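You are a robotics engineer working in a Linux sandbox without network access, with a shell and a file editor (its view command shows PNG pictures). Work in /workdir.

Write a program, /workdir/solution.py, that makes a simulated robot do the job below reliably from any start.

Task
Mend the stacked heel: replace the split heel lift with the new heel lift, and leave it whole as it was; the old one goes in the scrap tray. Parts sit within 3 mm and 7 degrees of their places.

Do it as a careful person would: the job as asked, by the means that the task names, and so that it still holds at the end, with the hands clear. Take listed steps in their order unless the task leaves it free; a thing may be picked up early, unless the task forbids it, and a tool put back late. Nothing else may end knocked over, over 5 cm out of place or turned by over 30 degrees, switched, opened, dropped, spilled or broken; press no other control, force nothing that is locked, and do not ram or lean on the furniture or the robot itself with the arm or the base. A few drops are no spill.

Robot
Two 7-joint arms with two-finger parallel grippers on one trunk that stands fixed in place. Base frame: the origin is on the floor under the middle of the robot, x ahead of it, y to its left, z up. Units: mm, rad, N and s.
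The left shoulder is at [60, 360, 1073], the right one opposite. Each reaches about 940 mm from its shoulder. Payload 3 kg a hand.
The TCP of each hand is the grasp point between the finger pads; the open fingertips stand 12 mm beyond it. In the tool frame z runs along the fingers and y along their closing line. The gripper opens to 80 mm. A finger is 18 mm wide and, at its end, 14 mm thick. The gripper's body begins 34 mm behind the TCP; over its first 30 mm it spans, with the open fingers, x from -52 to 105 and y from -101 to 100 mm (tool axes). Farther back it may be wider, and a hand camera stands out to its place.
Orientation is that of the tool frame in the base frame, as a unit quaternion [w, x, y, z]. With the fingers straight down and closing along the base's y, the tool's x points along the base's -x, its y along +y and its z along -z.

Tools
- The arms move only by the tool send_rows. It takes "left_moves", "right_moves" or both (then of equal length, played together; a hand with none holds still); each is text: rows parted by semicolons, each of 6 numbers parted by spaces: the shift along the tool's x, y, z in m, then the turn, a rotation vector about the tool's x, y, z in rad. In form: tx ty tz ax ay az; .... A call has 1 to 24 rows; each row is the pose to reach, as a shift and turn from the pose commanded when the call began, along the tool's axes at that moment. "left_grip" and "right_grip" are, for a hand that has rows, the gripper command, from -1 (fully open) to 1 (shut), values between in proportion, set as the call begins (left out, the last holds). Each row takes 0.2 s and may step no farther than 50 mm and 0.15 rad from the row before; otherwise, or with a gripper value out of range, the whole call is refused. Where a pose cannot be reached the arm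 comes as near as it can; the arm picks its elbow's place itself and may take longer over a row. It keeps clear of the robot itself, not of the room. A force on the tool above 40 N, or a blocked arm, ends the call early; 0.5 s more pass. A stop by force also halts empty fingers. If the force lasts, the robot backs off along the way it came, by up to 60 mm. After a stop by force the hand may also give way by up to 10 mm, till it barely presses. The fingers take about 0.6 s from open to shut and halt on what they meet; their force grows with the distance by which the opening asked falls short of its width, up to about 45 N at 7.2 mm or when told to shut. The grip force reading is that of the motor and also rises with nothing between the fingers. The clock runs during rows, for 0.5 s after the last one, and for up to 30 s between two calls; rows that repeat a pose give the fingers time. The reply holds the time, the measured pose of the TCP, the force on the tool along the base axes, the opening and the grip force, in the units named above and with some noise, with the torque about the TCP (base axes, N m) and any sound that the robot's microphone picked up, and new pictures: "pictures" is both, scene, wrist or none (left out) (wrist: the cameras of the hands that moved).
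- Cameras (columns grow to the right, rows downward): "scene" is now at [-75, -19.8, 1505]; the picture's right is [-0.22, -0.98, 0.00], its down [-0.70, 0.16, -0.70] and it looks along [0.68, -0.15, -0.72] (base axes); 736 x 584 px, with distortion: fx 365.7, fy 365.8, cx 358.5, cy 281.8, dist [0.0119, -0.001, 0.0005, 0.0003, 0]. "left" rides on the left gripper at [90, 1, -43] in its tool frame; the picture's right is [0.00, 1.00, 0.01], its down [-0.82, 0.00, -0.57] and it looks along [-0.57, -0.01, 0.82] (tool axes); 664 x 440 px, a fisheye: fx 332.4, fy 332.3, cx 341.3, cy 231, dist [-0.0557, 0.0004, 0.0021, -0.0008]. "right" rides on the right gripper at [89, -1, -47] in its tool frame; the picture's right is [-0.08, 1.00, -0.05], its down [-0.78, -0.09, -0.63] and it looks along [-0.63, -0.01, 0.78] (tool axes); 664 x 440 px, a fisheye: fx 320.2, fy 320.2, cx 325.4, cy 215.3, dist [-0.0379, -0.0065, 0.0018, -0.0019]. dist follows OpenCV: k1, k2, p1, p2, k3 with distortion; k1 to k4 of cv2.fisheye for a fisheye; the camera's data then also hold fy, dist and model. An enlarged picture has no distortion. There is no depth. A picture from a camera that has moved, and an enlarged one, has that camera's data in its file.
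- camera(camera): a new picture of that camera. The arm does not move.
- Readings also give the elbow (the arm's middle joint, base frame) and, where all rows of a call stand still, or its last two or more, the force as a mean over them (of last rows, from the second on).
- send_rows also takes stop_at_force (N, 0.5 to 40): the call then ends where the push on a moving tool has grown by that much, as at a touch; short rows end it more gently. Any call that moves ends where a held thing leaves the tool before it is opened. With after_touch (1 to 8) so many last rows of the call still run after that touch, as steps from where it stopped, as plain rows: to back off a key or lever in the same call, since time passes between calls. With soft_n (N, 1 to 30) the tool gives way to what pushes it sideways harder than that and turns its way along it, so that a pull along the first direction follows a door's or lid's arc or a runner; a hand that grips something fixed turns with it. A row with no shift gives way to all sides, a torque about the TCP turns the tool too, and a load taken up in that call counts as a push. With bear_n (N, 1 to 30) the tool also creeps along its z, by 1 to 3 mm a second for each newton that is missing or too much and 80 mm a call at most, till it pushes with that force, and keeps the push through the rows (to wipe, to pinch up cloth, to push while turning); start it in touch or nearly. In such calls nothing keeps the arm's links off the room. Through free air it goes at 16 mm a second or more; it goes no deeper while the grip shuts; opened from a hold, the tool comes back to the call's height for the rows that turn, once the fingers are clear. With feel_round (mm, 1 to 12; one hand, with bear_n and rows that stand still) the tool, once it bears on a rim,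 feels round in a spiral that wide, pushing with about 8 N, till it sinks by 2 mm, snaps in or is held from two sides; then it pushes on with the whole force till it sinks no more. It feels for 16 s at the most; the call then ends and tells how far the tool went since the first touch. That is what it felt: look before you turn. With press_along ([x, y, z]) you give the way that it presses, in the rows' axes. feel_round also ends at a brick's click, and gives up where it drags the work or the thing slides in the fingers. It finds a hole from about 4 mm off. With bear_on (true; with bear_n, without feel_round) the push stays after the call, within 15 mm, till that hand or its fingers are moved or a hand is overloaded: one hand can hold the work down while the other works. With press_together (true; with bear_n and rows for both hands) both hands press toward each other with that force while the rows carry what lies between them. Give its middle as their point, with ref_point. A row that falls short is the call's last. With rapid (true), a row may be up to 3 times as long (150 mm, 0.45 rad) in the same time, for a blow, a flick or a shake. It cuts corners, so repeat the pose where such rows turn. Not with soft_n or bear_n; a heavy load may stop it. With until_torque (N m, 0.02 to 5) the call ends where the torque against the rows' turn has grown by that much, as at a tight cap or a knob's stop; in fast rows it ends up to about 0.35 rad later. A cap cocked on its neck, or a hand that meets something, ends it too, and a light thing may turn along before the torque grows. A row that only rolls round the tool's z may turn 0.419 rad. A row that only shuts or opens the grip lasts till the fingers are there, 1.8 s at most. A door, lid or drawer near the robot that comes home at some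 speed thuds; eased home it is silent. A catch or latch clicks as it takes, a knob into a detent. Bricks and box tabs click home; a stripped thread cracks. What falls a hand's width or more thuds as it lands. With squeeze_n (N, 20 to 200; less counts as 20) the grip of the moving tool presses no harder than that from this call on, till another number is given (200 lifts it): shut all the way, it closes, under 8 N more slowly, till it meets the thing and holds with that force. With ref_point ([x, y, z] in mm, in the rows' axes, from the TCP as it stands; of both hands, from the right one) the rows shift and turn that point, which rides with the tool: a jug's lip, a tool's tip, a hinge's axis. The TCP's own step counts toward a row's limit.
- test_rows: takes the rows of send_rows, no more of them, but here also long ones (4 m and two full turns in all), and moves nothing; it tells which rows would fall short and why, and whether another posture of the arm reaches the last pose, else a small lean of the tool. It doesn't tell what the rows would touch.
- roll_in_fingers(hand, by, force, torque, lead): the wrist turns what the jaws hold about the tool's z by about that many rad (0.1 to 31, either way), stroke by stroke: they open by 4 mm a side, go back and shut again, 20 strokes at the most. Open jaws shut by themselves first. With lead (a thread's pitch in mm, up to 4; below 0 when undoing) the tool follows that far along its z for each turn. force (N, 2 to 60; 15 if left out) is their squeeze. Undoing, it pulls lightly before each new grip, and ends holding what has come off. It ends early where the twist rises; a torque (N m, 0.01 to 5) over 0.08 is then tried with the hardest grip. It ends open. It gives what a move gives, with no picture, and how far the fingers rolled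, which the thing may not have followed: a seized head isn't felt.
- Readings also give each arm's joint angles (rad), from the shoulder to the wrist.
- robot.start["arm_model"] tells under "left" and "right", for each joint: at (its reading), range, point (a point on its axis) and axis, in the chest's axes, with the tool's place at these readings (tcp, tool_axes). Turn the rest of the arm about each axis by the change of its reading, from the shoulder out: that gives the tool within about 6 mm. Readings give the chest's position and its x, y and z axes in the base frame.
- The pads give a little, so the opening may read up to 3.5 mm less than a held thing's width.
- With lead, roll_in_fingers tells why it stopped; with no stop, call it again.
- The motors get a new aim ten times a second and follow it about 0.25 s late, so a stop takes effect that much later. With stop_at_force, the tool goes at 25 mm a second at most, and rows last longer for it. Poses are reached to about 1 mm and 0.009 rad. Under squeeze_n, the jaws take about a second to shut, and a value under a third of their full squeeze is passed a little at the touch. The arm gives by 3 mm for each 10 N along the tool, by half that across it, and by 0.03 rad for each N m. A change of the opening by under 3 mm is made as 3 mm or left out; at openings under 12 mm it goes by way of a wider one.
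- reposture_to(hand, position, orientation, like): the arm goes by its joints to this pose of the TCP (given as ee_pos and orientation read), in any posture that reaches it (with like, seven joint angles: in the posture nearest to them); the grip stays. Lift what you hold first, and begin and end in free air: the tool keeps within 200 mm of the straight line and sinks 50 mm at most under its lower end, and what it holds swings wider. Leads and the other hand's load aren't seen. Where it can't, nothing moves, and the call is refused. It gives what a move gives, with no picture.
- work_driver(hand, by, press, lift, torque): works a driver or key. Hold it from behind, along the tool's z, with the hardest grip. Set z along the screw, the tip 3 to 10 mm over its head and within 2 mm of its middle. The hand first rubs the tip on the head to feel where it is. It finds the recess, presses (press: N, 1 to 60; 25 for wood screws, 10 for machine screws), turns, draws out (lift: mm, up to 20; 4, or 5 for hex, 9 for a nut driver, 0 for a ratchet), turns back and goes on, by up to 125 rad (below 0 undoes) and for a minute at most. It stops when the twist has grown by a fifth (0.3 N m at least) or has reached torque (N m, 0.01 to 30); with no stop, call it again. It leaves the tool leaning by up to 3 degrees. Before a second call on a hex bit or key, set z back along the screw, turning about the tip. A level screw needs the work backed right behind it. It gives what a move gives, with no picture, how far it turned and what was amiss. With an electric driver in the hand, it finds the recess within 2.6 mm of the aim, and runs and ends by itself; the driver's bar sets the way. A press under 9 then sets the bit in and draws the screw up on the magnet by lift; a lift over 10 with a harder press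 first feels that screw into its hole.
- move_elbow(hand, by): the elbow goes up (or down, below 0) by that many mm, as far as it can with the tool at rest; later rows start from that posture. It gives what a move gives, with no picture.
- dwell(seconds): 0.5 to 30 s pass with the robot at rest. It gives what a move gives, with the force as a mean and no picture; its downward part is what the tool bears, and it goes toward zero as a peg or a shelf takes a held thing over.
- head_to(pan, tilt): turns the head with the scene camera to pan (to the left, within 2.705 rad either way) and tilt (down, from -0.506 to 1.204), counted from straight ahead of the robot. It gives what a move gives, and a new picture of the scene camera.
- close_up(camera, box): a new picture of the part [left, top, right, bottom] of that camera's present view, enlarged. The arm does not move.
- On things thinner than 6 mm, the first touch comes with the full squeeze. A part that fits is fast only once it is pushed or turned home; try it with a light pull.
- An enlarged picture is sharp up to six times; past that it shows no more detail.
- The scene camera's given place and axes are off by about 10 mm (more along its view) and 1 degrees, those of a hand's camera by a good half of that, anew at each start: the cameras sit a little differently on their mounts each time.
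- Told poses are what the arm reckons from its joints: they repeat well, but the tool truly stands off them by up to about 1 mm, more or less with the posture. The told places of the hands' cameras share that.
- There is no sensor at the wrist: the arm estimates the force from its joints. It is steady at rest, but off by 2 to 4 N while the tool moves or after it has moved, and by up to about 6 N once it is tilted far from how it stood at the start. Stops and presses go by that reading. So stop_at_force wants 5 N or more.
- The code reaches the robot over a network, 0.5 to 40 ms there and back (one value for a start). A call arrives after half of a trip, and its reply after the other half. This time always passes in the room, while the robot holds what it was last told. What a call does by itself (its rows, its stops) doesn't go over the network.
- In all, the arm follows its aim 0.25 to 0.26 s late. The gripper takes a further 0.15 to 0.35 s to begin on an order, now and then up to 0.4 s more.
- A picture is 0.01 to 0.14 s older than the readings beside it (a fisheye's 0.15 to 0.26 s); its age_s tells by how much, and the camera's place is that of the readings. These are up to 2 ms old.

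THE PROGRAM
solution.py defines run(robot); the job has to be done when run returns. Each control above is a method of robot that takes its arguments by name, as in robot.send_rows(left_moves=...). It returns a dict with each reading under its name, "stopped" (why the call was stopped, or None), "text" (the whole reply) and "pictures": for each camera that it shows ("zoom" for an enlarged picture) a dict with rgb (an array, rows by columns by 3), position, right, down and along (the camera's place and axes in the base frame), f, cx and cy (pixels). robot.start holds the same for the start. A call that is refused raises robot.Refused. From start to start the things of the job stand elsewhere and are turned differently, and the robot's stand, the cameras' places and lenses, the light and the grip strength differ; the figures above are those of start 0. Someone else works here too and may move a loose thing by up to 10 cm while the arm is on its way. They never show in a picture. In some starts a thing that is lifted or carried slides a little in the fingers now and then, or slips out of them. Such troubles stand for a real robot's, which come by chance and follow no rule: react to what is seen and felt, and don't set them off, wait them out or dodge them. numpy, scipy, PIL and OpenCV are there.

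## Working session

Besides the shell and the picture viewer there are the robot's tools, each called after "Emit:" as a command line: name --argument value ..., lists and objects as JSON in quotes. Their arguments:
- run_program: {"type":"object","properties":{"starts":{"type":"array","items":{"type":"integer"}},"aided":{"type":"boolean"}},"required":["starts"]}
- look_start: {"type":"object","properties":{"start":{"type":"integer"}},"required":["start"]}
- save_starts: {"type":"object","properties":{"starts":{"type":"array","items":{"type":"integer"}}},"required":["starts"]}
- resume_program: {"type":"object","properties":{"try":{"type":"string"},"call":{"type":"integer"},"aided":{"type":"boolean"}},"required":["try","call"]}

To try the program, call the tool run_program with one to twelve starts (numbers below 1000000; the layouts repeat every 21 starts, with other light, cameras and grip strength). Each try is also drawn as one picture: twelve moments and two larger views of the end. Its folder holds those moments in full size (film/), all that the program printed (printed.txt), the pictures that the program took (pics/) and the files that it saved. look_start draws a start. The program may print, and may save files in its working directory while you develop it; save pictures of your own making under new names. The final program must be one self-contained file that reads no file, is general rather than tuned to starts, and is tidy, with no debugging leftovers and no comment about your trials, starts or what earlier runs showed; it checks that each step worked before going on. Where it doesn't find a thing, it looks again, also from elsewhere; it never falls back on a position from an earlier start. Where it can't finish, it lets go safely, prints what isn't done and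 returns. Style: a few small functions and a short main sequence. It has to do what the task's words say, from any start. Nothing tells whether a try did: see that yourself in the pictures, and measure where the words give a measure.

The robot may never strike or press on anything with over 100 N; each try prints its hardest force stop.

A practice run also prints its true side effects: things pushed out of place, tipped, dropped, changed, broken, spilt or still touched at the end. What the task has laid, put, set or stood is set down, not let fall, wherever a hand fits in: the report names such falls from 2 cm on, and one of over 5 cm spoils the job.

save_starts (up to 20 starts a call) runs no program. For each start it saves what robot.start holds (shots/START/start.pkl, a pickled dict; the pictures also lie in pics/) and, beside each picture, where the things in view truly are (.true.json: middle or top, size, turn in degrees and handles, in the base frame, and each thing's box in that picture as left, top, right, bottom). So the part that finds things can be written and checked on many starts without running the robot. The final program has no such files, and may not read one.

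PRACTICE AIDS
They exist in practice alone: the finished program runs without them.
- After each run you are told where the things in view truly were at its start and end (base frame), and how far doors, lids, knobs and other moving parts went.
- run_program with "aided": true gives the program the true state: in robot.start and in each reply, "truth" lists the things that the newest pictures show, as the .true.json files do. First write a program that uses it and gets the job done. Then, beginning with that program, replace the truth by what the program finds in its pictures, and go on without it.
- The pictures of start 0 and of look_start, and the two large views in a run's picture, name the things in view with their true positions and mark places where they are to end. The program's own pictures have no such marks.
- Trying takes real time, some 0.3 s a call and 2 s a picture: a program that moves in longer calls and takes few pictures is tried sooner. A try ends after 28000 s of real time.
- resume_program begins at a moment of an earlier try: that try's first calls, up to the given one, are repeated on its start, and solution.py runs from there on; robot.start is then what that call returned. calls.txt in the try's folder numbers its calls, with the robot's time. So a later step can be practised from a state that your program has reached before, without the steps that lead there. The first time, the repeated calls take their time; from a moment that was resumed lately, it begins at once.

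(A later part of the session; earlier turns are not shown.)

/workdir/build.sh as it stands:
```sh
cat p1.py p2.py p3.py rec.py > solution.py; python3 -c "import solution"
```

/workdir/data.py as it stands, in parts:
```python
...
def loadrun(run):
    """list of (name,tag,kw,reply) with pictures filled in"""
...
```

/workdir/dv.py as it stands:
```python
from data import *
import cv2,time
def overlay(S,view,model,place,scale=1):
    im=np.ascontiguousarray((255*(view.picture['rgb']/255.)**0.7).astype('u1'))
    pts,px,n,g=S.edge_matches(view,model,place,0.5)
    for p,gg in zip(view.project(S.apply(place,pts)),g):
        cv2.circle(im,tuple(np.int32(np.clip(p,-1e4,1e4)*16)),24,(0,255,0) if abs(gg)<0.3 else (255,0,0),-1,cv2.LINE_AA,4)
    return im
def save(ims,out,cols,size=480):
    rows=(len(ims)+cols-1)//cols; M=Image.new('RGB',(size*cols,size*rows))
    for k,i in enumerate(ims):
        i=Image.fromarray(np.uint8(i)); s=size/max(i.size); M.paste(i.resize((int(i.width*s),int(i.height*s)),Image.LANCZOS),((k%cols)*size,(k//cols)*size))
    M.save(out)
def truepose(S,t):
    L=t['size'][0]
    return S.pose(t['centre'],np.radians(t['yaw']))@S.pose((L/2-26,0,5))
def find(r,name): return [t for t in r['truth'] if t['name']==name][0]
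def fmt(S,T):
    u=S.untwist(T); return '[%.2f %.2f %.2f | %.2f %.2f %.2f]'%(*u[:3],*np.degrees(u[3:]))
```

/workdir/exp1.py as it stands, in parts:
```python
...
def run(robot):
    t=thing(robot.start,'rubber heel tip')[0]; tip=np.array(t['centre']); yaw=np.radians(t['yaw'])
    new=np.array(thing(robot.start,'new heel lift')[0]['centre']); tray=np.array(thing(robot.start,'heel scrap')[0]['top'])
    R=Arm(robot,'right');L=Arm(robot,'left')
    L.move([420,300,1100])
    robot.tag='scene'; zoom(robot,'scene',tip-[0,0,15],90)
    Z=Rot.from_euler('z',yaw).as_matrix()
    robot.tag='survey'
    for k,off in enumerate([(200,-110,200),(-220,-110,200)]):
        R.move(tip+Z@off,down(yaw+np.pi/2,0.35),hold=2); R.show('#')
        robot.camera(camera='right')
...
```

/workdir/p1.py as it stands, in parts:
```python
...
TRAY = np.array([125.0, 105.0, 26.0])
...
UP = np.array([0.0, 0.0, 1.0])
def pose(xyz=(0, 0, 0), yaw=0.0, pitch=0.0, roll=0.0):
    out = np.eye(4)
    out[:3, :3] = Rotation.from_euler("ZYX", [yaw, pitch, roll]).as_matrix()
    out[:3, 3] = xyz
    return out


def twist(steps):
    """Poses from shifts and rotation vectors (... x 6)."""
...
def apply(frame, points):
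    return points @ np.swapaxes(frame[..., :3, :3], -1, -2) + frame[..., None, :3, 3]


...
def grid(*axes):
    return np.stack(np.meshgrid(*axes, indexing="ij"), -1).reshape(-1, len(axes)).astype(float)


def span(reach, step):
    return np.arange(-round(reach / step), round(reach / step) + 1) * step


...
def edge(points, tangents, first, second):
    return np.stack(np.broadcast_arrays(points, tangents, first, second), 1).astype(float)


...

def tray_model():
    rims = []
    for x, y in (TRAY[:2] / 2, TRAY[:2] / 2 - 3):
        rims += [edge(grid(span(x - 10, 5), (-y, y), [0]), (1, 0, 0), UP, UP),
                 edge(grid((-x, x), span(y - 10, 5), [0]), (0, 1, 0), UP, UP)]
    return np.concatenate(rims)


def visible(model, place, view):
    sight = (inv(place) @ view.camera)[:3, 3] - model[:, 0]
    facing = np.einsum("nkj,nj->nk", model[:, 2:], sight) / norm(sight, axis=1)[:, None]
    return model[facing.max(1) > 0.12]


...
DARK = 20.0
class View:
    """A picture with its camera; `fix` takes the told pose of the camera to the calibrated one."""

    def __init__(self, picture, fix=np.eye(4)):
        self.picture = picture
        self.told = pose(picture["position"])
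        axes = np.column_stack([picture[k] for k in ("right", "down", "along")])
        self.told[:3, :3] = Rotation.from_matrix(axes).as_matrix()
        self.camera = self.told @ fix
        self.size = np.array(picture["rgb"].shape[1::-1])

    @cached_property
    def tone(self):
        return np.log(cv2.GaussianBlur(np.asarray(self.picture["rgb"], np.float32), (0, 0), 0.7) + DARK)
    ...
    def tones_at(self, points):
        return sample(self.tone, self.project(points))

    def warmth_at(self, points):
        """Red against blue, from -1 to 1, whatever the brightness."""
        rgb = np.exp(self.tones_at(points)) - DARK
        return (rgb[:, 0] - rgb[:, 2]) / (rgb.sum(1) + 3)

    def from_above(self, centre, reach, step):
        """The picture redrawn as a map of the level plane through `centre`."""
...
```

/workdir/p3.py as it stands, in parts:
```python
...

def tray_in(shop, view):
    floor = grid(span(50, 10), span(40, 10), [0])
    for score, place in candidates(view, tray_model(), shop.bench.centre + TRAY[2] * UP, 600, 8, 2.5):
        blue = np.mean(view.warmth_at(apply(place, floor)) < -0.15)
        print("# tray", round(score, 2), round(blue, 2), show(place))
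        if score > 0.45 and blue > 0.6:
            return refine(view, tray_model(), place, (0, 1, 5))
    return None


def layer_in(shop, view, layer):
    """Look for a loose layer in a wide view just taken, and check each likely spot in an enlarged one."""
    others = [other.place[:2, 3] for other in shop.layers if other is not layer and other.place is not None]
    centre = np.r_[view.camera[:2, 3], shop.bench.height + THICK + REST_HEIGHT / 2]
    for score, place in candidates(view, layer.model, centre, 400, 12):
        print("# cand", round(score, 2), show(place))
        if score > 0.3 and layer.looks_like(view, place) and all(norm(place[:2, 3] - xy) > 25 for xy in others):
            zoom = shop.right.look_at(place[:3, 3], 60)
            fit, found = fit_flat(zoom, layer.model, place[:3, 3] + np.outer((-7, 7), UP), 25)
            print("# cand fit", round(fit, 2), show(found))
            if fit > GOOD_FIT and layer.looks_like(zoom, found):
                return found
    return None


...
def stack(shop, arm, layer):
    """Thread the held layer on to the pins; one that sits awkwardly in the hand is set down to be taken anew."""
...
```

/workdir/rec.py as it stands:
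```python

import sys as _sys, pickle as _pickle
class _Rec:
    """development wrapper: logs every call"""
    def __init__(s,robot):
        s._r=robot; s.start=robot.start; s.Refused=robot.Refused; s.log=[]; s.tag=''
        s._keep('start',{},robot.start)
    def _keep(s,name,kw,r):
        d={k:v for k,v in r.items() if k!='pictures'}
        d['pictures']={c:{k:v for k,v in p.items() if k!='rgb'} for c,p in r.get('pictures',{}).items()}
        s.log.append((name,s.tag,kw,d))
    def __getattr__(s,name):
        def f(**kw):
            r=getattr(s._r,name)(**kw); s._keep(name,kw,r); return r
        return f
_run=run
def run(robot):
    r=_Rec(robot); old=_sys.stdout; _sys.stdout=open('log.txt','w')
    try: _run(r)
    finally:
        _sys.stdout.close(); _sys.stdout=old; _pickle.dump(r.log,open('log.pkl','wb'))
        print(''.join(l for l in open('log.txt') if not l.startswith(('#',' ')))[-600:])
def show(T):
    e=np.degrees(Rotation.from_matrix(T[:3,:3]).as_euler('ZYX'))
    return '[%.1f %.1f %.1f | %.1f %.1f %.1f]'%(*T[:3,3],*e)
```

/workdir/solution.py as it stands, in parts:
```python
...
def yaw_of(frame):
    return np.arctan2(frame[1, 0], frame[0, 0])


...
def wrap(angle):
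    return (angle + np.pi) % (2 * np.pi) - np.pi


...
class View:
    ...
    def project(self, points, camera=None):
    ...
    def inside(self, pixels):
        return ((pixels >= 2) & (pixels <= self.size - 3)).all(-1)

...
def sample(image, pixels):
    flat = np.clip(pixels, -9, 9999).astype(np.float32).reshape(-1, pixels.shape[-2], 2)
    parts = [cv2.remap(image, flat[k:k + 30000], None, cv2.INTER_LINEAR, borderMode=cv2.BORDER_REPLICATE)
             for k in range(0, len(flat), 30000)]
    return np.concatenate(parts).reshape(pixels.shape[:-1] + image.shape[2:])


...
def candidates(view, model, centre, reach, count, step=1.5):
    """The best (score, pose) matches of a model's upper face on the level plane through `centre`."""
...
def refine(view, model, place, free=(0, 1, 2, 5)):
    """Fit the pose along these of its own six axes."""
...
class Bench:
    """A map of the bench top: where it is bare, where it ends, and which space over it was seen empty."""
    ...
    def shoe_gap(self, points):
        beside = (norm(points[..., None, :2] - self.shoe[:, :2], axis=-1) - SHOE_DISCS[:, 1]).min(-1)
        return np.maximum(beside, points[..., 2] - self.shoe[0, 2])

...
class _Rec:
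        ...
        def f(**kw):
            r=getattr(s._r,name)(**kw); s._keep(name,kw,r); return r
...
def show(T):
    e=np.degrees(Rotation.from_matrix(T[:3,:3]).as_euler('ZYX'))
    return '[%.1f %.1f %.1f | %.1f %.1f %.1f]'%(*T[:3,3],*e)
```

View /workdir/v/a.png

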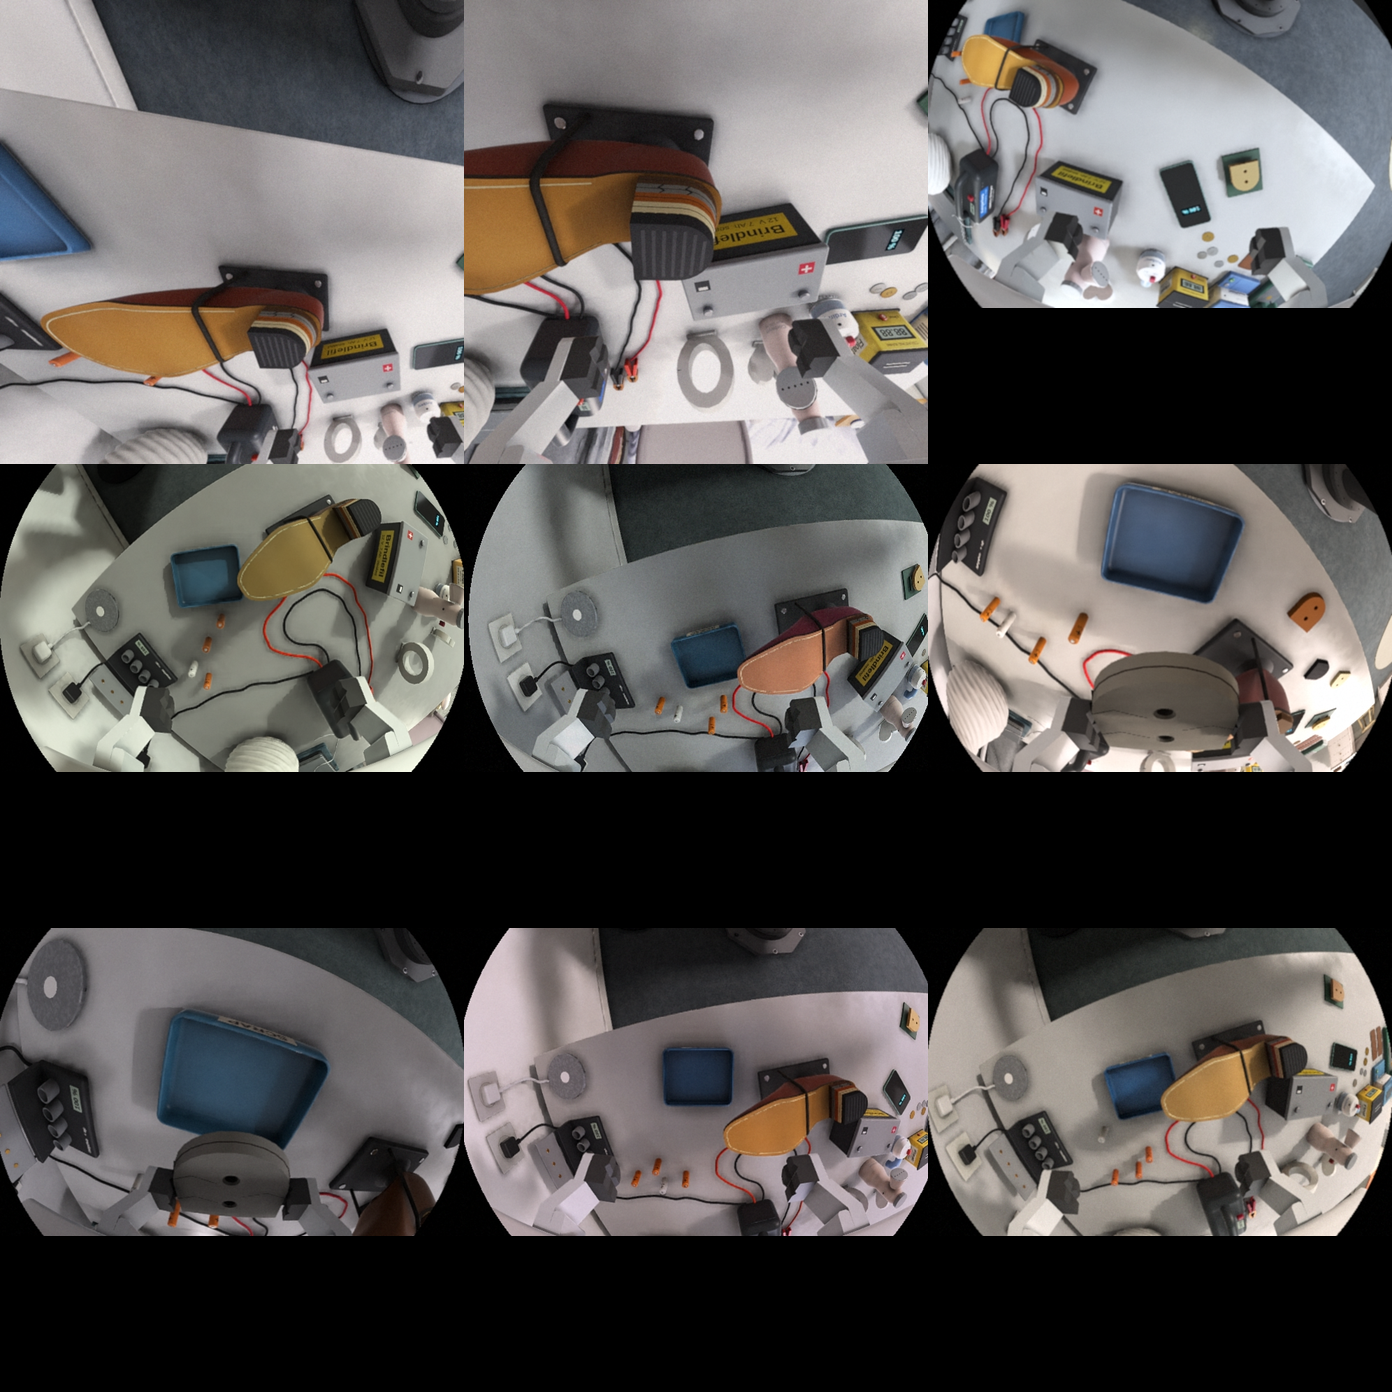

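```bash
cd /workdir && python3 - <<'E'
import pickle,numpy as np,glob
for s in (14,13,5):
    log=pickle.load(open(f'runs/013_start{s}/log.pkl','rb'))
    p=log[0][3]['pictures']['right']; print(s,{k:v for k,v in p.items() if k not in('position','right','down','along')})
    for n,t,kw,r in log[:22]:
        if n=='close_up':
            z=r['pictures']['zoom']; print('  ',kw,round(z['f']),round(z['cx']),round(z['cy']), z.get('width'))
for s in range(20):
    d=pickle.load(open(f'shots/{s}/start.pkl','rb'))
    print(s,[(c,p['rgb'].shape[:2],round(p['f']),p.get('model')) for c,p in d['pictures'].items()])
E
```

```text
14 {'f': 334.5, 'cx': 322.7, 'cy': 217.4, 'fy': 334.5, 'dist': array([-0.0653, -0.013 ,  0.0033, -0.0021]), 'model': 'fisheye', 'age_s': 0.239}
   {'camera': 'scene', 'box': [325, 223, 380, 278]} 3281 652 672 None
   {'camera': 'right', 'box': [35, 19, 352, 336]} 241 517 517 None
   {'camera': 'right', 'box': [146, 0, 498, 352]} 429 334 431 None
   {'camera': 'right', 'box': [289, 0, 526, 237]} 601 78 622 None
   {'camera': 'right', 'box': [118, 8, 529, 418]} 346 330 343 None
   {'camera': 'right', 'box': [213, 33, 419, 240]} 893 356 599 None
   {'camera': 'right', 'box': [178, 61, 467, 350]} 635 332 364 None
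13 {'f': 314.9, 'cx': 339.2, 'cy': 213.4, 'fy': 314.8, 'dist': array([-0.0307, -0.0067,  0.0023, -0.0016]), 'model': 'fisheye', 'age_s': 0.174}
   {'camera': 'scene', 'box': [349, 226, 418, 295]} 3258 394 570 None
   {'camera': 'right', 'box': [92, 59, 395, 362]} 452 560 340 None
   {'camera': 'right', 'box': [249, 95, 476, 322]} 810 257 348 None
   {'camera': 'right', 'box': [368, 81, 524, 237]} 1032 -95 559 None
   {'camera': 'right', 'box': [231, 108, 495, 372]} 655 262 254 None
   {'camera': 'right', 'box': [267, 83, 457, 273]} 985 246 463 None
   {'camera': 'right', 'box': [232, 105, 499, 373]} 642 256 258 None
5 {'f': 337.6, 'cx': 327.6, 'cy': 229.8, 'fy': 337.5, 'dist': array([-0.0378, -0.0042,  0.0026, -0.002 ]), 'model': 'fisheye', 'age_s': 0.207}
   {'camera': 'scene', 'box': [374, 156, 441, 223]} 3216 86 1089 None
   {'camera': 'right', 'box': [39, 44, 354, 359]} 410 627 410 None
   {'camera': 'right', 'box': [171, 104, 460, 392]} 649 365 283 None
   {'camera': 'right', 'box': [332, 90, 522, 280]} 941 -12 494 None
   {'camera': 'right', 'box': [142, 103, 479, 440]} 492 375 231 None
   {'camera': 'right', 'box': [202, 87, 439, 323]} 835 354 408 None
   {'camera': 'right', 'box': [141, 102, 478, 440]} 492 378 232 None
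0 [('scene', (584, 736), 366, 'radial'), ('right', (440, 664), 320, 'fisheye'), ('left', (440, 664), 332, 'fisheye')]
1 [('scene', (584, 736), 301, 'radial'), ('right', (440, 664), 346, 'fisheye'), ('left', (440, 664), 311, 'fisheye')]
2 [('scene', (584, 736), 332, 'radial'), ('right', (440, 664), 341, 'fisheye'), ('left', (440, 664), 319, 'fisheye')]
3 [('scene', (584, 736), 358, 'radial'), ('right', (440, 664), 335, 'fisheye'), ('left', (440, 664), 344, 'fisheye')]
4 [('scene', (584, 736), 408, 'radial'), ('right', (440, 664), 314, 'fisheye'), ('left', (440, 664), 339, 'fisheye')]
5 [('scene', (584, 736), 373, 'radial'), ('right', (440, 664), 338, 'fisheye'), ('left', (440, 664), 339, 'fisheye')]
6 [('scene', (584, 736), 291, 'radial'), ('right', (440, 664), 337, 'fisheye'), ('left', (440, 664), 333, 'fisheye')]
7 [('scene', (584, 736), 402, 'radial'), ('right', (440, 664), 342, 'fisheye'), ('left', (440, 664), 342, 'fisheye')]
8 [('scene', (584, 736), 318, 'radial'), ('right', (440, 664), 315, 'fisheye'), ('left', (440, 664), 333, 'fisheye')]
9 [('scene', (584, 736), 384, 'radial'), ('right', (440, 664), 317, 'fisheye'), ('left', (440, 664), 337, 'fisheye')]
10 [('scene', (584, 736), 323, 'radial'), ('right', (440, 664), 327, 'fisheye'), ('left', (440, 664), 328, 'fisheye')]
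11 [('scene', (584, 736), 370, 'radial'), ('right', (440, 664), 340, 'fisheye'), ('left', (440, 664), 336, 'fisheye')]
12 [('scene', (584, 736), 380, 'radial'), ('right', (440, 664), 344, 'fisheye'), ('left', (440, 664), 340, 'fisheye')]
13 [('scene', (584, 736), 384, 'radial'), ('right', (440, 664), 315, 'fisheye'), ('left', (440, 664), 315, 'fisheye')]
14 [('scene', (584, 736), 310, 'radial'), ('right', (440, 664), 334, 'fisheye'), ('left', (440, 664), 322, 'fisheye')]
15 [('scene', (584, 736), 334, 'radial'), ('right', (440, 664), 328, 'fisheye'), ('left', (440, 664), 347, 'fisheye')]
16 [('scene', (584, 736), 311, 'radial'), ('right', (440, 664), 349, 'fisheye'), ('left', (440, 664), 340, 'fisheye')]
17 [('scene', (584, 736), 340, 'radial'), ('right', (440, 664), 313, 'fisheye'), ('left', (440, 664), 341, 'fisheye')]
18 [('scene', (584, 736), 331, 'radial'), ('right', (440, 664), 345, 'fisheye'), ('left', (440, 664), 320, 'fisheye')]
19 [('scene', (584, 736), 348, 'radial'), ('right', (440, 664), 333, 'fisheye'), ('left', (440, 664), 357, 'fisheye')]
```

```bash
cd /workdir && grep -B4 "^Trying" runs/013_start5/log.txt | cut -c1-150; echo; grep -B2 "^Trying again: the right hand did not get" runs/013_start4/log.txt | cut -c1-150;  echo; for s in 4 5 6 8 9 10 11 12 13 16; do grep -m1 -B1 "in hand rubber" runs/013_start$s/log.txt | awk 'NR==1{printf "%s ",$NF} NR==2{print}'; done; grep -h "pressed" runs/01[23]*/log.txt | awk '{printf "%.2f ",$3}'; echo; grep -h "in hand" runs/01[23]*/log.txt | grep -v rubber | python3 -c "
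import sys,re,numpy as np
for l in sys.stdin:
    v=[float(x) for x in re.findall(r'-?\d+\.\d+',l)]
    a,b=np.array(v[1:7]),np.array(v[7:13])
    if v[0]<0.75 or abs(a-b)[[0,2]].max()>1.5 or abs(a-b)[3:].max()>2: print(l.strip())"
```

```text
# room 76.19875327064085
# in hand rubber tip 0.84 [3.2 0.7 4.0 | -0.1 -0.3 -0.4] was [3.1 0.8 4.0 | -0.3 -0.2 -0.6]
# right 100.5 [663.9 -217.9 775.4 | -29.7 -0.3 -0.4] -> [664.4 -217.7 775.3 | -29.7 -0.2 -0.7] [-0.2, -1.1, 0.4] 46.2 42.0  
# right 102.0 [663.9 -217.9 750.4 | -29.7 -0.3 -0.4] -> [664.1 -217.9 756.4 | -29.7 0.1 -0.3] [-0.9, -0.2, 0.8] 36.4 0.1 stopped in row 6 (right hand)
Trying again: the part slipped out of the fingers
--
# right 215.9 [760.3 -319.6 859.9 | -90.6 0.0 0.0] -> [759.9 -319.4 859.7 | -90.3 0.2 -0.2] [-1.3, -0.4, 0.1] 79.9 0.1  
# right 217.6 [759.9 -319.4 859.7 | -90.3 0.2 -0.2] -> [760.9 -320.1 859.9 | -90.4 -0.2 -0.1] [3.4, -0.6, 0.2] 53.7 41.9  
# right 219.6 [760.9 -320.1 874.9 | -90.4 -0.2 -0.1] -> [761.1 -320.1 874.4 | -90.4 -0.2 -0.1] [3.7, -0.5, -1.2] 53.7 42.1  
# right 220.7 [761.1 -320.1 909.4 | -90.4 -0.2 -0.1] -> [760.1 -319.2 902.1 | -90.4 -0.2 0.0] [-0.4, -1.4, -0.2] 9.9 0.1 stopped in row 4 (right hand)
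Trying again: the right hand did not arrive (stopped in row 4 (right hand): the held thing left the tool; the commanded pose is now the measured one)
--
# right 372.4 [657.9 -113.6 760.4 | -159.3 -0.0 0.2] -> [657.9 -113.9 760.4 | -159.3 -0.0 0.2] [0.4, -0.4, -1.2] 48.6 41.8  
# right 374.1 [657.9 -113.9 795.4 | -159.3 -0.0 0.2] -> [657.8 -114.2 795.3 | -159.3 -0.0 0.2] [-0.9, 0.4, -0.8] 48.6 41.7  
# in hand lift 4 0.86 [3.3 0.7 4.7 | 0.5 -0.2 -0.1] was [3.0 -0.4 3.6 | 0.3 -0.0 0.2]
# right 375.6 [657.8 -114.2 946.4 | -159.3 -0.0 0.2] -> [657.7 -114.7 888.4 | -159.3 -0.0 0.2] [0.0, -0.2, -0.8] 13.3 0.0 stopped in row 5 (right hand
Trying again: the right hand did not arrive (stopped in row 5 (right hand): the held thing left the tool; the commanded pose is now the measured one)
--
# right 414.9 [656.4 -111.6 744.6 | -160.7 0.0 0.0] -> [656.8 -111.4 744.4 | -160.3 -0.1 -0.5] [-0.2, 0.3, -0.4] 79.9 0.1  
# right 416.6 [656.8 -111.4 744.4 | -160.3 -0.1 -0.5] -> [656.7 -111.4 744.3 | -160.3 -0.3 -0.5] [-0.2, 0.3, -0.5] 49.0 41.8  
# right 418.5 [656.7 -111.4 759.3 | -160.3 -0.3 -0.5] -> [656.3 -111.7 759.0 | -160.3 -0.3 -0.5] [-0.1, 0.0, -1.5] 49.0 41.6  
# right 419.6 [656.3 -111.7 794.0 | -160.3 -0.3 -0.5] -> [656.8 -111.0 785.3 | -160.7 -0.0 -0.5] [-0.5, 0.3, -2.3] 38.8 0.1 stopped in row 4 (right ha
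Trying again: the right hand did not arrive (stopped in row 4 (right hand): the held thing left the tool; the commanded pose is now the measured one)

#   warmth new lift 0.205 [0.07 0.3 ]
# right 310.7 [732.0 -134.1 748.2 | 150.1 0.0 0.0] -> [733.4 -134.7 766.8 | 150.0 0.6 -0.0] [-0.1, 2.1, 3.6] 80.0 0.1 stopped in row 5 (right hand): t
Trying again: the right hand did not get down to its goal

37.3 # in hand rubber tip 0.91 [2.6 0.5 4.0 | -0.1 -0.5 -0.2] was [3.1 -0.1 3.1 | -0.1 -0.2 -0.1]
41.8 # in hand rubber tip 0.91 [3.1 0.8 4.0 | -0.3 -0.2 -0.6] was [3.2 0.4 2.8 | -0.0 -0.2 -0.2]
38.0 # in hand rubber tip 0.85 [2.4 0.3 3.4 | -0.2 -0.2 -0.3] was [3.0 0.1 3.0 | 0.1 -0.2 0.1]
27.6 # in hand rubber tip 0.92 [2.0 0.6 3.5 | 0.1 0.2 -0.3] was [2.2 0.5 3.5 | 0.1 -0.2 0.1]
29.8 # in hand rubber tip 0.94 [2.6 1.1 4.4 | -0.2 0.2 -0.3] was [2.8 1.1 4.0 | 0.1 0.1 -0.1]
33.4 # in hand rubber tip 0.92 [2.9 0.3 2.7 | 0.3 -0.4 -0.5] was [3.2 0.2 2.7 | 0.2 -0.3 -0.2]
34.5 # in hand rubber tip 0.92 [2.7 -0.2 3.9 | 0.0 -0.1 0.0] was [3.3 -0.2 3.3 | 0.0 -0.2 0.1]
39.0 # in hand rubber tip 0.86 [2.3 0.9 2.9 | -0.3 0.1 -0.3] was [2.8 -0.3 3.4 | -0.3 0.2 0.1]
34.2 # in hand rubber tip 0.95 [2.8 0.2 3.5 | -0.4 -0.2 -0.1] was [3.3 0.2 2.8 | -0.3 -0.1 0.1]
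33.9 # in hand rubber tip 0.93 [2.9 0.2 8.3 | -0.3 -0.3 -0.2] was [2.9 0.4 3.3 | -0.2 -0.2 0.2]
1.00 -0.10 0.00 -0.10 0.30 0.30 -0.30 0.10 -0.20 0.10 
# in hand lift 4 0.89 [3.6 -0.1 6.1 | 0.2 0.2 0.2] was [3.4 0.0 3.2 | 0.1 -0.3 -0.5]
# in hand lift 4 0.73 [2.1 -0.2 4.4 | -0.7 -8.9 0.0] was [2.5 -0.8 4.2 | -0.4 -8.6 0.0]
# in hand new lift 0.89 [2.0 0.3 8.6 | 0.1 3.6 -0.4] was [2.8 0.1 4.4 | 0.3 8.4 0.1]
# in hand lift 4 0.86 [1.2 1.2 7.7 | 0.1 0.8 -1.0] was [0.9 0.9 3.1 | -0.1 0.2 -0.3]
# in hand lift 4 0.89 [2.4 0.7 4.4 | -0.2 0.2 -0.5] was [2.7 0.0 2.8 | -0.0 -0.0 -0.2]
# in hand lift 4 0.88 [2.6 0.9 7.4 | 0.0 0.4 -0.8] was [2.4 0.7 4.4 | -0.2 0.2 -0.5]
# in hand new lift 0.91 [3.5 0.9 6.6 | 0.5 0.0 -0.9] was [3.5 0.7 3.5 | 0.2 -0.2 -0.1]
# in hand lift 3 0.88 [3.0 0.4 6.5 | -0.5 0.8 0.5] was [2.9 0.6 3.5 | -0.0 0.2 0.1]
# in hand lift 4 0.86 [3.6 0.9 7.3 | 0.3 0.2 -1.3] was [3.4 0.7 3.9 | 0.6 -0.2 -0.1]
# in hand new lift 0.87 [2.5 0.2 8.9 | 0.0 -0.0 0.2] was [2.7 0.3 2.6 | 0.2 -0.3 0.2]
# in hand lift 3 0.91 [3.1 0.3 5.6 | 0.1 0.1 -0.5] was [3.0 0.3 2.3 | 0.3 0.0 0.0]
# in hand lift 4 0.87 [3.0 -0.0 8.7 | -0.0 0.0 0.9] was [2.9 0.2 3.1 | 0.0 -0.3 0.1]
```

```bash
cd /workdir
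python3 - <<'E'
s=open('p1.py').read()
a=s.index("def tray_model"); b=s.index("def visible")
s=s[:a]+'''def tray_model():
    x, y = TRAY[:2] / 2
    return np.concatenate([edge(grid(span(x - 10, 4), (-y, y), [0]), (1, 0, 0), UP, UP),
                           edge(grid((-x, x), span(y - 10, 4), [0]), (0, 1, 0), UP, UP)])


'''+s[b:]
s=s.replace('''    """A picture with its camera; `fix` takes the told pose of the camera to the calibrated one."""

    def __init__(self, picture, fix=np.eye(4)):
        self.picture = picture
''','''    """A picture with its camera; `fix` corrects the camera's told pose and `white` its colour cast."""

    def __init__(self, picture, fix=np.eye(4), white=1.0):
        self.picture, self.white = picture, white
''')
s=s.replace('''        rgb = np.exp(self.tones_at(points)) - DARK
        return (rgb[:, 0] - rgb[:, 2]) / (rgb.sum(1) + 3)
''','''        rgb = (np.exp(self.tones_at(points)) - DARK) / self.white
        return (rgb[..., 0] - rgb[..., 2]) / (rgb.sum(-1) + DARK)

    def cast(self):
        """The usual colour of the picture's bright parts."""
        rgb = self.picture["rgb"].reshape(-1, 3).astype(float)
        bright = rgb[rgb.min(1) >= np.percentile(rgb.min(1), 70)]
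        return np.median(bright / bright.mean(1, keepdims=True), 0)
''')
open('p1.py','w').write(s)
E
sh build.sh
cat >> dv.py <<'E'
import re
def runinfo(S,run):
    txt=open(run+'/log.txt').read()
    m=re.findall(r'# calib \S+ \[([^\]]*)\] \[([^\]]*)\]',txt)[1]
    fix=S.twist([float(x) for x in m[0].split()]); h=[float(x) for x in m[1].replace('|','').split()]
    return fix,S.pose(h[:3],np.radians(h[3]))
E
cat > t8.py <<'E'
import solution as S
from dv import *
ims=[]
for run in sorted(glob.glob('runs/01[23]_*')):
    if run.endswith('t14'): continue
    fix,heel=runinfo(S,run); log=loadrun(run)
    vs=[S.View(r['pictures']['right'],fix) for n,t,kw,r in log if n=='camera' and 'right' in r['pictures']]
    white=vs[0].cast()
    tr=[t for n,_,kw,r in log for t in r.get('truth',[]) if t['name']=='heel scrap'][0]
    c=np.r_[tr['top'][:2],heel[2,3]-155+26]; T=S.pose(c,np.radians(tr['yaw']))
    v=min(vs[:4],key=lambda v:np.linalg.norm(v.camera[:2,3]-c[:2])); v.white=white
    plan,pts=v.from_above(c,200,2); w=v.warmth_at(pts)
    ww=v.warmth_at(S.apply(T,S.grid(S.span(55,5),S.span(45,5),[0])))
    print(run[-8:],white.round(2),np.percentile(ww,[10,50,90]).round(2))
    ims+= [np.hstack([255*(plan.picture['rgb']/255)**.7,np.dstack([(w<-0.1)*255,(w<-0.15)*255,(w<-0.2)*255])])]
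while len(ims)%3: ims.append(0*ims[0])
Image.fromarray(np.uint8(np.vstack([np.hstack(ims[k:k+3]) for k in range(0,len(ims),3)]))).save('v/a.png')
E
python3 t8.py
```

```text
2_start0 [1.02 1.05 0.93] [-0.29 -0.24 -0.19]
2_start1 [0.92 1.02 1.06] [-0.21 -0.18 -0.16]
2_start2 [0.95 0.98 1.06] [-0.23 -0.21 -0.18]
2_start3 [1.01 1.06 0.93] [-0.24 -0.21 -0.17]
_start10 [1.05 0.96 0.99] [-0.23 -0.2  -0.17]
_start11 [0.99 1.01 1.  ] [-0.22 -0.19 -0.16]
_start12 [1.03 1.01 0.96] [-0.23 -0.17 -0.15]
_start13 [1.06 1.04 0.9 ] [-0.28 -0.25 -0.19]
_start16 [1.06 0.99 0.95] [-0.19 -0.17 -0.14]
3_start4 [1.01 0.98 1.01] [-0.23 -0.2  -0.16]
3_start5 [1.   1.02 0.99] [-0.24 -0.22 -0.16]
3_start6 [1.06 0.97 0.97] [-0.24 -0.21 -0.17]
3_start7 [0.97 1.   1.03] [-0.21 -0.18  0.2 ]
3_start8 [1.01 1.03 0.95] [-0.2  -0.18 -0.13]
3_start9 [1.05 1.   0.95] [-0.26 -0.22  0.14]
```

View /workdir/v/a.png

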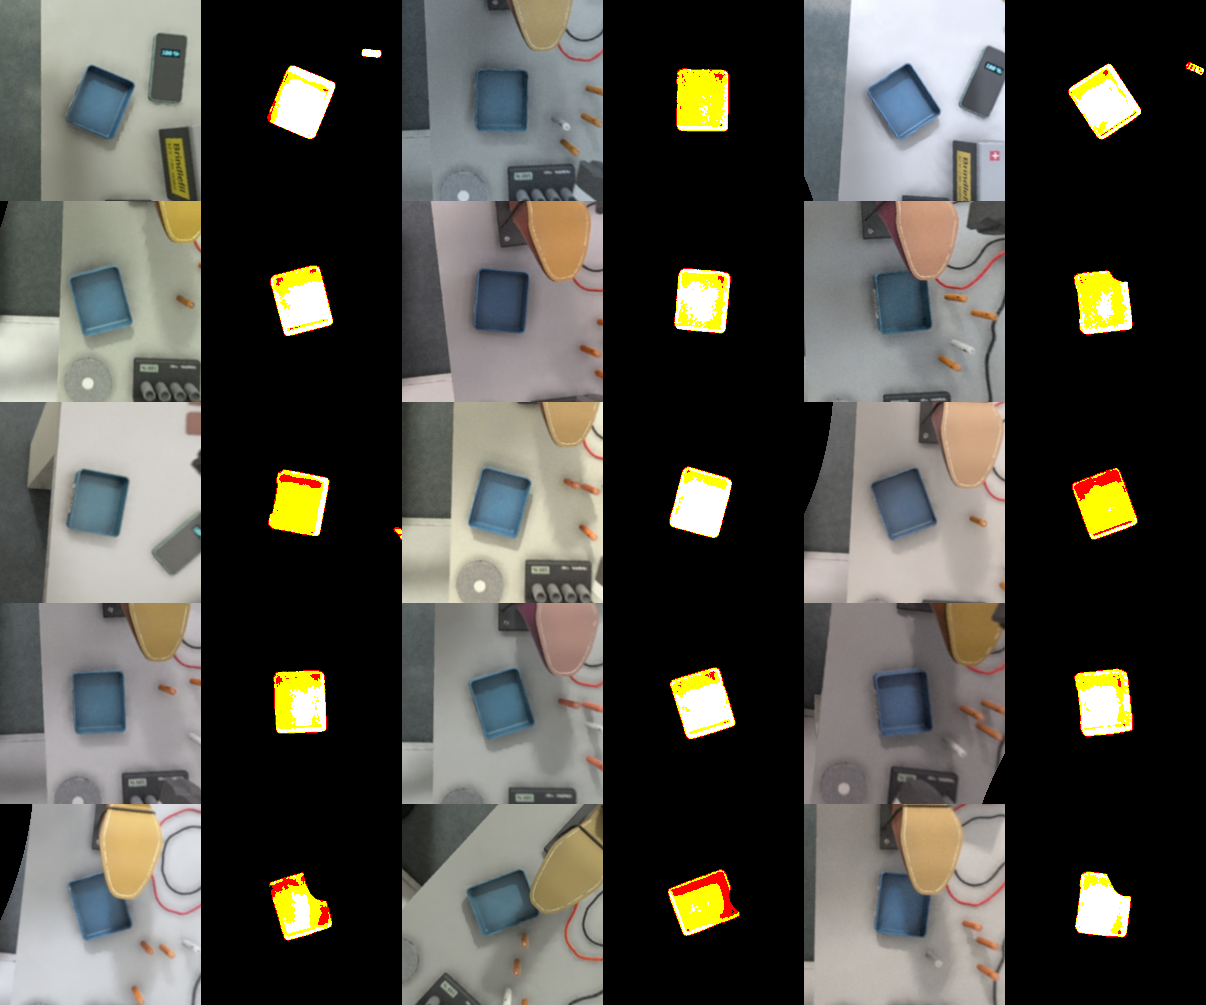

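```bash
cd /workdir && python3 - <<'E'
s=open('p3.py').read()
a=s.index("def tray_in"); b=s.index("def layer_in")
s=s[:a]+'''def tray_in(shop, view):
    """The pose of the tray's rim, from the outline of what is blue in the view."""
    centre = np.r_[view.camera[:2, 3], shop.bench.height + TRAY[2]]
    plan, points = view.from_above(centre, 500, 1.5)
    blue = ndimage.binary_opening(view.warmth_at(points) < -0.09) & view.inside(view.project(points))
    mask = View({**plan.picture, "rgb": 255.0 * np.dstack([ndimage.binary_fill_holes(blue)] * 3)})
    for score, place in candidates(mask, tray_model(), centre, 420, 3, 2.5) if blue.any() else []:
        filled = np.mean(view.warmth_at(apply(place, grid(span(55, 5), span(45, 5), [0]))) < -0.09)
        print("# tray", round(score, 2), round(filled, 2), show(place))
        if score > 0.6 and filled > 0.55:
            return refine(mask, tray_model(), place, (0, 1, 5))
    return None


'''+s[b:]
open('p3.py','w').write(s)
E
sh build.sh
cat > t8.py <<'E'
import solution as S, types, io, contextlib, sys
from dv import *
from multiprocessing import Pool
def one(run):
    fix,heel=runinfo(S,run); log=loadrun(run)
    vs=[S.View(r['pictures']['right'],fix) for n,t,kw,r in log if n=='camera' and 'right' in r['pictures']]
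    white=vs[0].cast()
    tr=[t for n,_,kw,r in log for t in r.get('truth',[]) if t['name']=='heel scrap'][0]
    c=np.r_[tr['top'][:2],heel[2,3]-155+26]; T=S.pose(c,np.radians(tr['yaw']))
    shop=types.SimpleNamespace(bench=S.Bench(heel)); out=[]
    for v in vs[:12]:
        v.white=white; f=io.StringIO()
        with contextlib.redirect_stdout(f): p=S.tray_in(shop,v)
        sc=(f.getvalue().split()+['0']*4)[2]
        d=np.linalg.norm(v.camera[:2,3]-c[:2])/(v.camera[2,3]-c[2])
        out.append('%.1f:'%d+(f'-({sc})' if p is None else '%.0f/%.0f(%s)'%(np.linalg.norm(p[:2,3]-c[:2]),abs(np.degrees(S.wrap(2*(S.yaw_of(p)-S.yaw_of(T)))/2)),sc)))
    X,Y=np.meshgrid(np.arange(60,250,1.),np.arange(70,-70,-1.))
    P=S.apply(heel,np.stack([X,Y,0*X-6],-1)); v=vs[3]
    im=S.sample(v.picture['rgb'],v.project(P)); im=(255*(im/255.)**.6).astype('u1')
    P[...,2]-=50; im[abs(shop.bench.shoe_gap(P))<0.6]=(0,255,0)
    return run[-8:]+' '+' '.join(out).replace('(0.','(.'),im
res=Pool(8).map(one,[r for r in sorted(glob.glob('runs/01[23]_*')) if not r.endswith('t14')])
for r in res: print(r[0])
ims=[r[1] for r in res]
Image.fromarray(np.uint8(np.vstack([np.hstack(ims[k:k+5]) for k in range(0,15,5)]))).save('v/a.png')
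E
nproc; time python3 t8.py
```

```text
2
2_start0 0.7:4/0(.95) 0.4:3/1(.97) 0.7:4/1(.9) 1.2:33/0(.67) 0.7:4/0(.96) 0.8:-(.17) 2.2:6/0(.73) 2.7:-(.42) 0.3:2/0(.98) 0.6:1/1(.97) 4.6:-(0)
2_start1 0.8:11/1(.83) 1.2:-(.39) 1.7:-(.21) 0.3:3/1(.97) 0.8:2/1(.7) 3.1:-(.44) 3.1:-(.4) 2.0:2/1(.69) 0.4:1/1(.98) 0.6:1/1(.82) 0.7:2/1(.7)
2_start2 0.7:2/1(.96) 0.3:2/1(.97) 0.6:5/0(.96) 1.2:-(.5) 0.6:2/1(.96) 0.7:-(.35) 2.1:-(.45) 1.2:10/1(.87) 0.3:3/0(.98) 0.6:2/1(.97) 4.1:-(0) 0.6:3/1(.96)
2_start3 0.8:14/0(.94) 1.3:-(.37) 1.7:-(.15) 0.3:1/0(.98) 0.8:15/1(.94) 1.3:-(.44) 3.5:-(.15) 2.7:6/0(.7) 1.7:26/0(.67) 0.4:3/0(.98) 0.7:5/1(.92) 0.8:7/1(.94)
_start10 0.6:3/0(.95) 1.1:21/0(.89) 1.5:-(.25) 0.2:2/0(.97) 0.6:9/1(.87) 2.6:-(.38) 3.2:-(.26) 1.9:-(.54) 0.4:2/1(.97) 0.7:4/0(.67) 0.5:1/0(.97) 0.4:1/1(.97)
_start11 0.8:-(.49) 1.3:-(.34) 1.7:-(.12) 0.5:2/1(.82) 0.7:-(.46) 2.9:-(.31) 3.0:-(0) 1.4:-(.3)
_start12 1.0:15/2(.95) 0.5:2/1(.97) 0.5:3/0(.96) 1.5:-(.21) 1.0:1/0(.95) 1.2:-(0) 2.0:-(.11) 1.0:9/0(.75) 0.4:2/1(.98) 0.7:2/1(.97)
_start13 0.8:13/1(.93) 1.3:-(.42) 1.7:-(.25) 0.3:5/2(.98) 0.8:13/1(.93) 1.3:-(.5) 3.1:-(.19) 3.7:-(.17) 3.5:-(.5) 0.4:2/1(.98) 0.6:3/1(.97) 3.7:-(.18)
_start16 0.6:2/0(.96) 1.1:4/0(.89) 1.6:-(.24) 0.1:3/0(.98) 0.6:1/0(.96) 2.8:-(.33) 3.2:-(.34) 1.6:4/1(.83) 0.4:3/0(.98) 0.6:1/0(.96) 0.4:3/0(.98) 0.6:1/0(.96)
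3_start4 0.7:5/0(.93) 1.2:-(.39) 1.7:-(.21) 0.3:3/0(.97) 0.7:4/0(.9) 2.9:58/1(.65) 3.5:-(.13) 4.1:-(0) 0.4:2/0(.96) 0.6:2/0(.89) 0.4:2/1(.96) 0.4:2/0(.96)
3_start5 0.7:3/1(.94) 1.2:28/1(.76) 1.7:-(.14) 0.4:2/0(.97) 0.7:15/1(.93) 2.8:11/1(.71) 0.7:13/1(.94) 3.2:-(.25) 1.6:16/2(.85) 0.4:1/1(.97) 0.7:1/1(.81) 0.7:1/1(.93)
3_start6 0.9:16/0(.85) 1.3:-(.3) 1.8:-(.13) 0.6:1/0(.96) 0.8:8/0(.87) 3.0:64/3(.6) 3.8:-(.13) 2.2:5/1(.73) 0.5:2/0(.97) 0.9:1/0(.95) 2.8:-(.14)
3_start7 0.6:-(.38) 1.1:844/22(.61) 1.5:-(.25) 0.1:2/0(.74) 0.6:-(.3) 1.1:-(.51) 1.6:-(.42) 0.1:3/0(.71) 0.7:14/3(.91) 1.0:25/4(.82) 1.4:-(.28) 0.4:3/1(.97)
3_start8 0.6:-(.48) 1.1:-(.48) 1.6:880/27(.73) 0.2:4/1(.93) 0.7:-(.58) 1.2:-(.47) 3.4:-(.08) 5.2:-(.13) 3.0:-(.34) 0.5:2/0(.98) 0.8:4/1(.69) 0.5:1/0(.98)
3_start9 0.6:-(.42) 1.1:-(.6) 1.6:-(.32) 0.3:3/1(.74) 0.6:-(.37) 2.7:-(.29) 3.3:-(.21) 3.0:-(.37) 0.6:1/0(.95) 0.6:4/1(.92) 1.0:2/0(.97) 1.4:-(.6)
real	2m21.033s
user	4m29.918s
sys	0m6.909s
```

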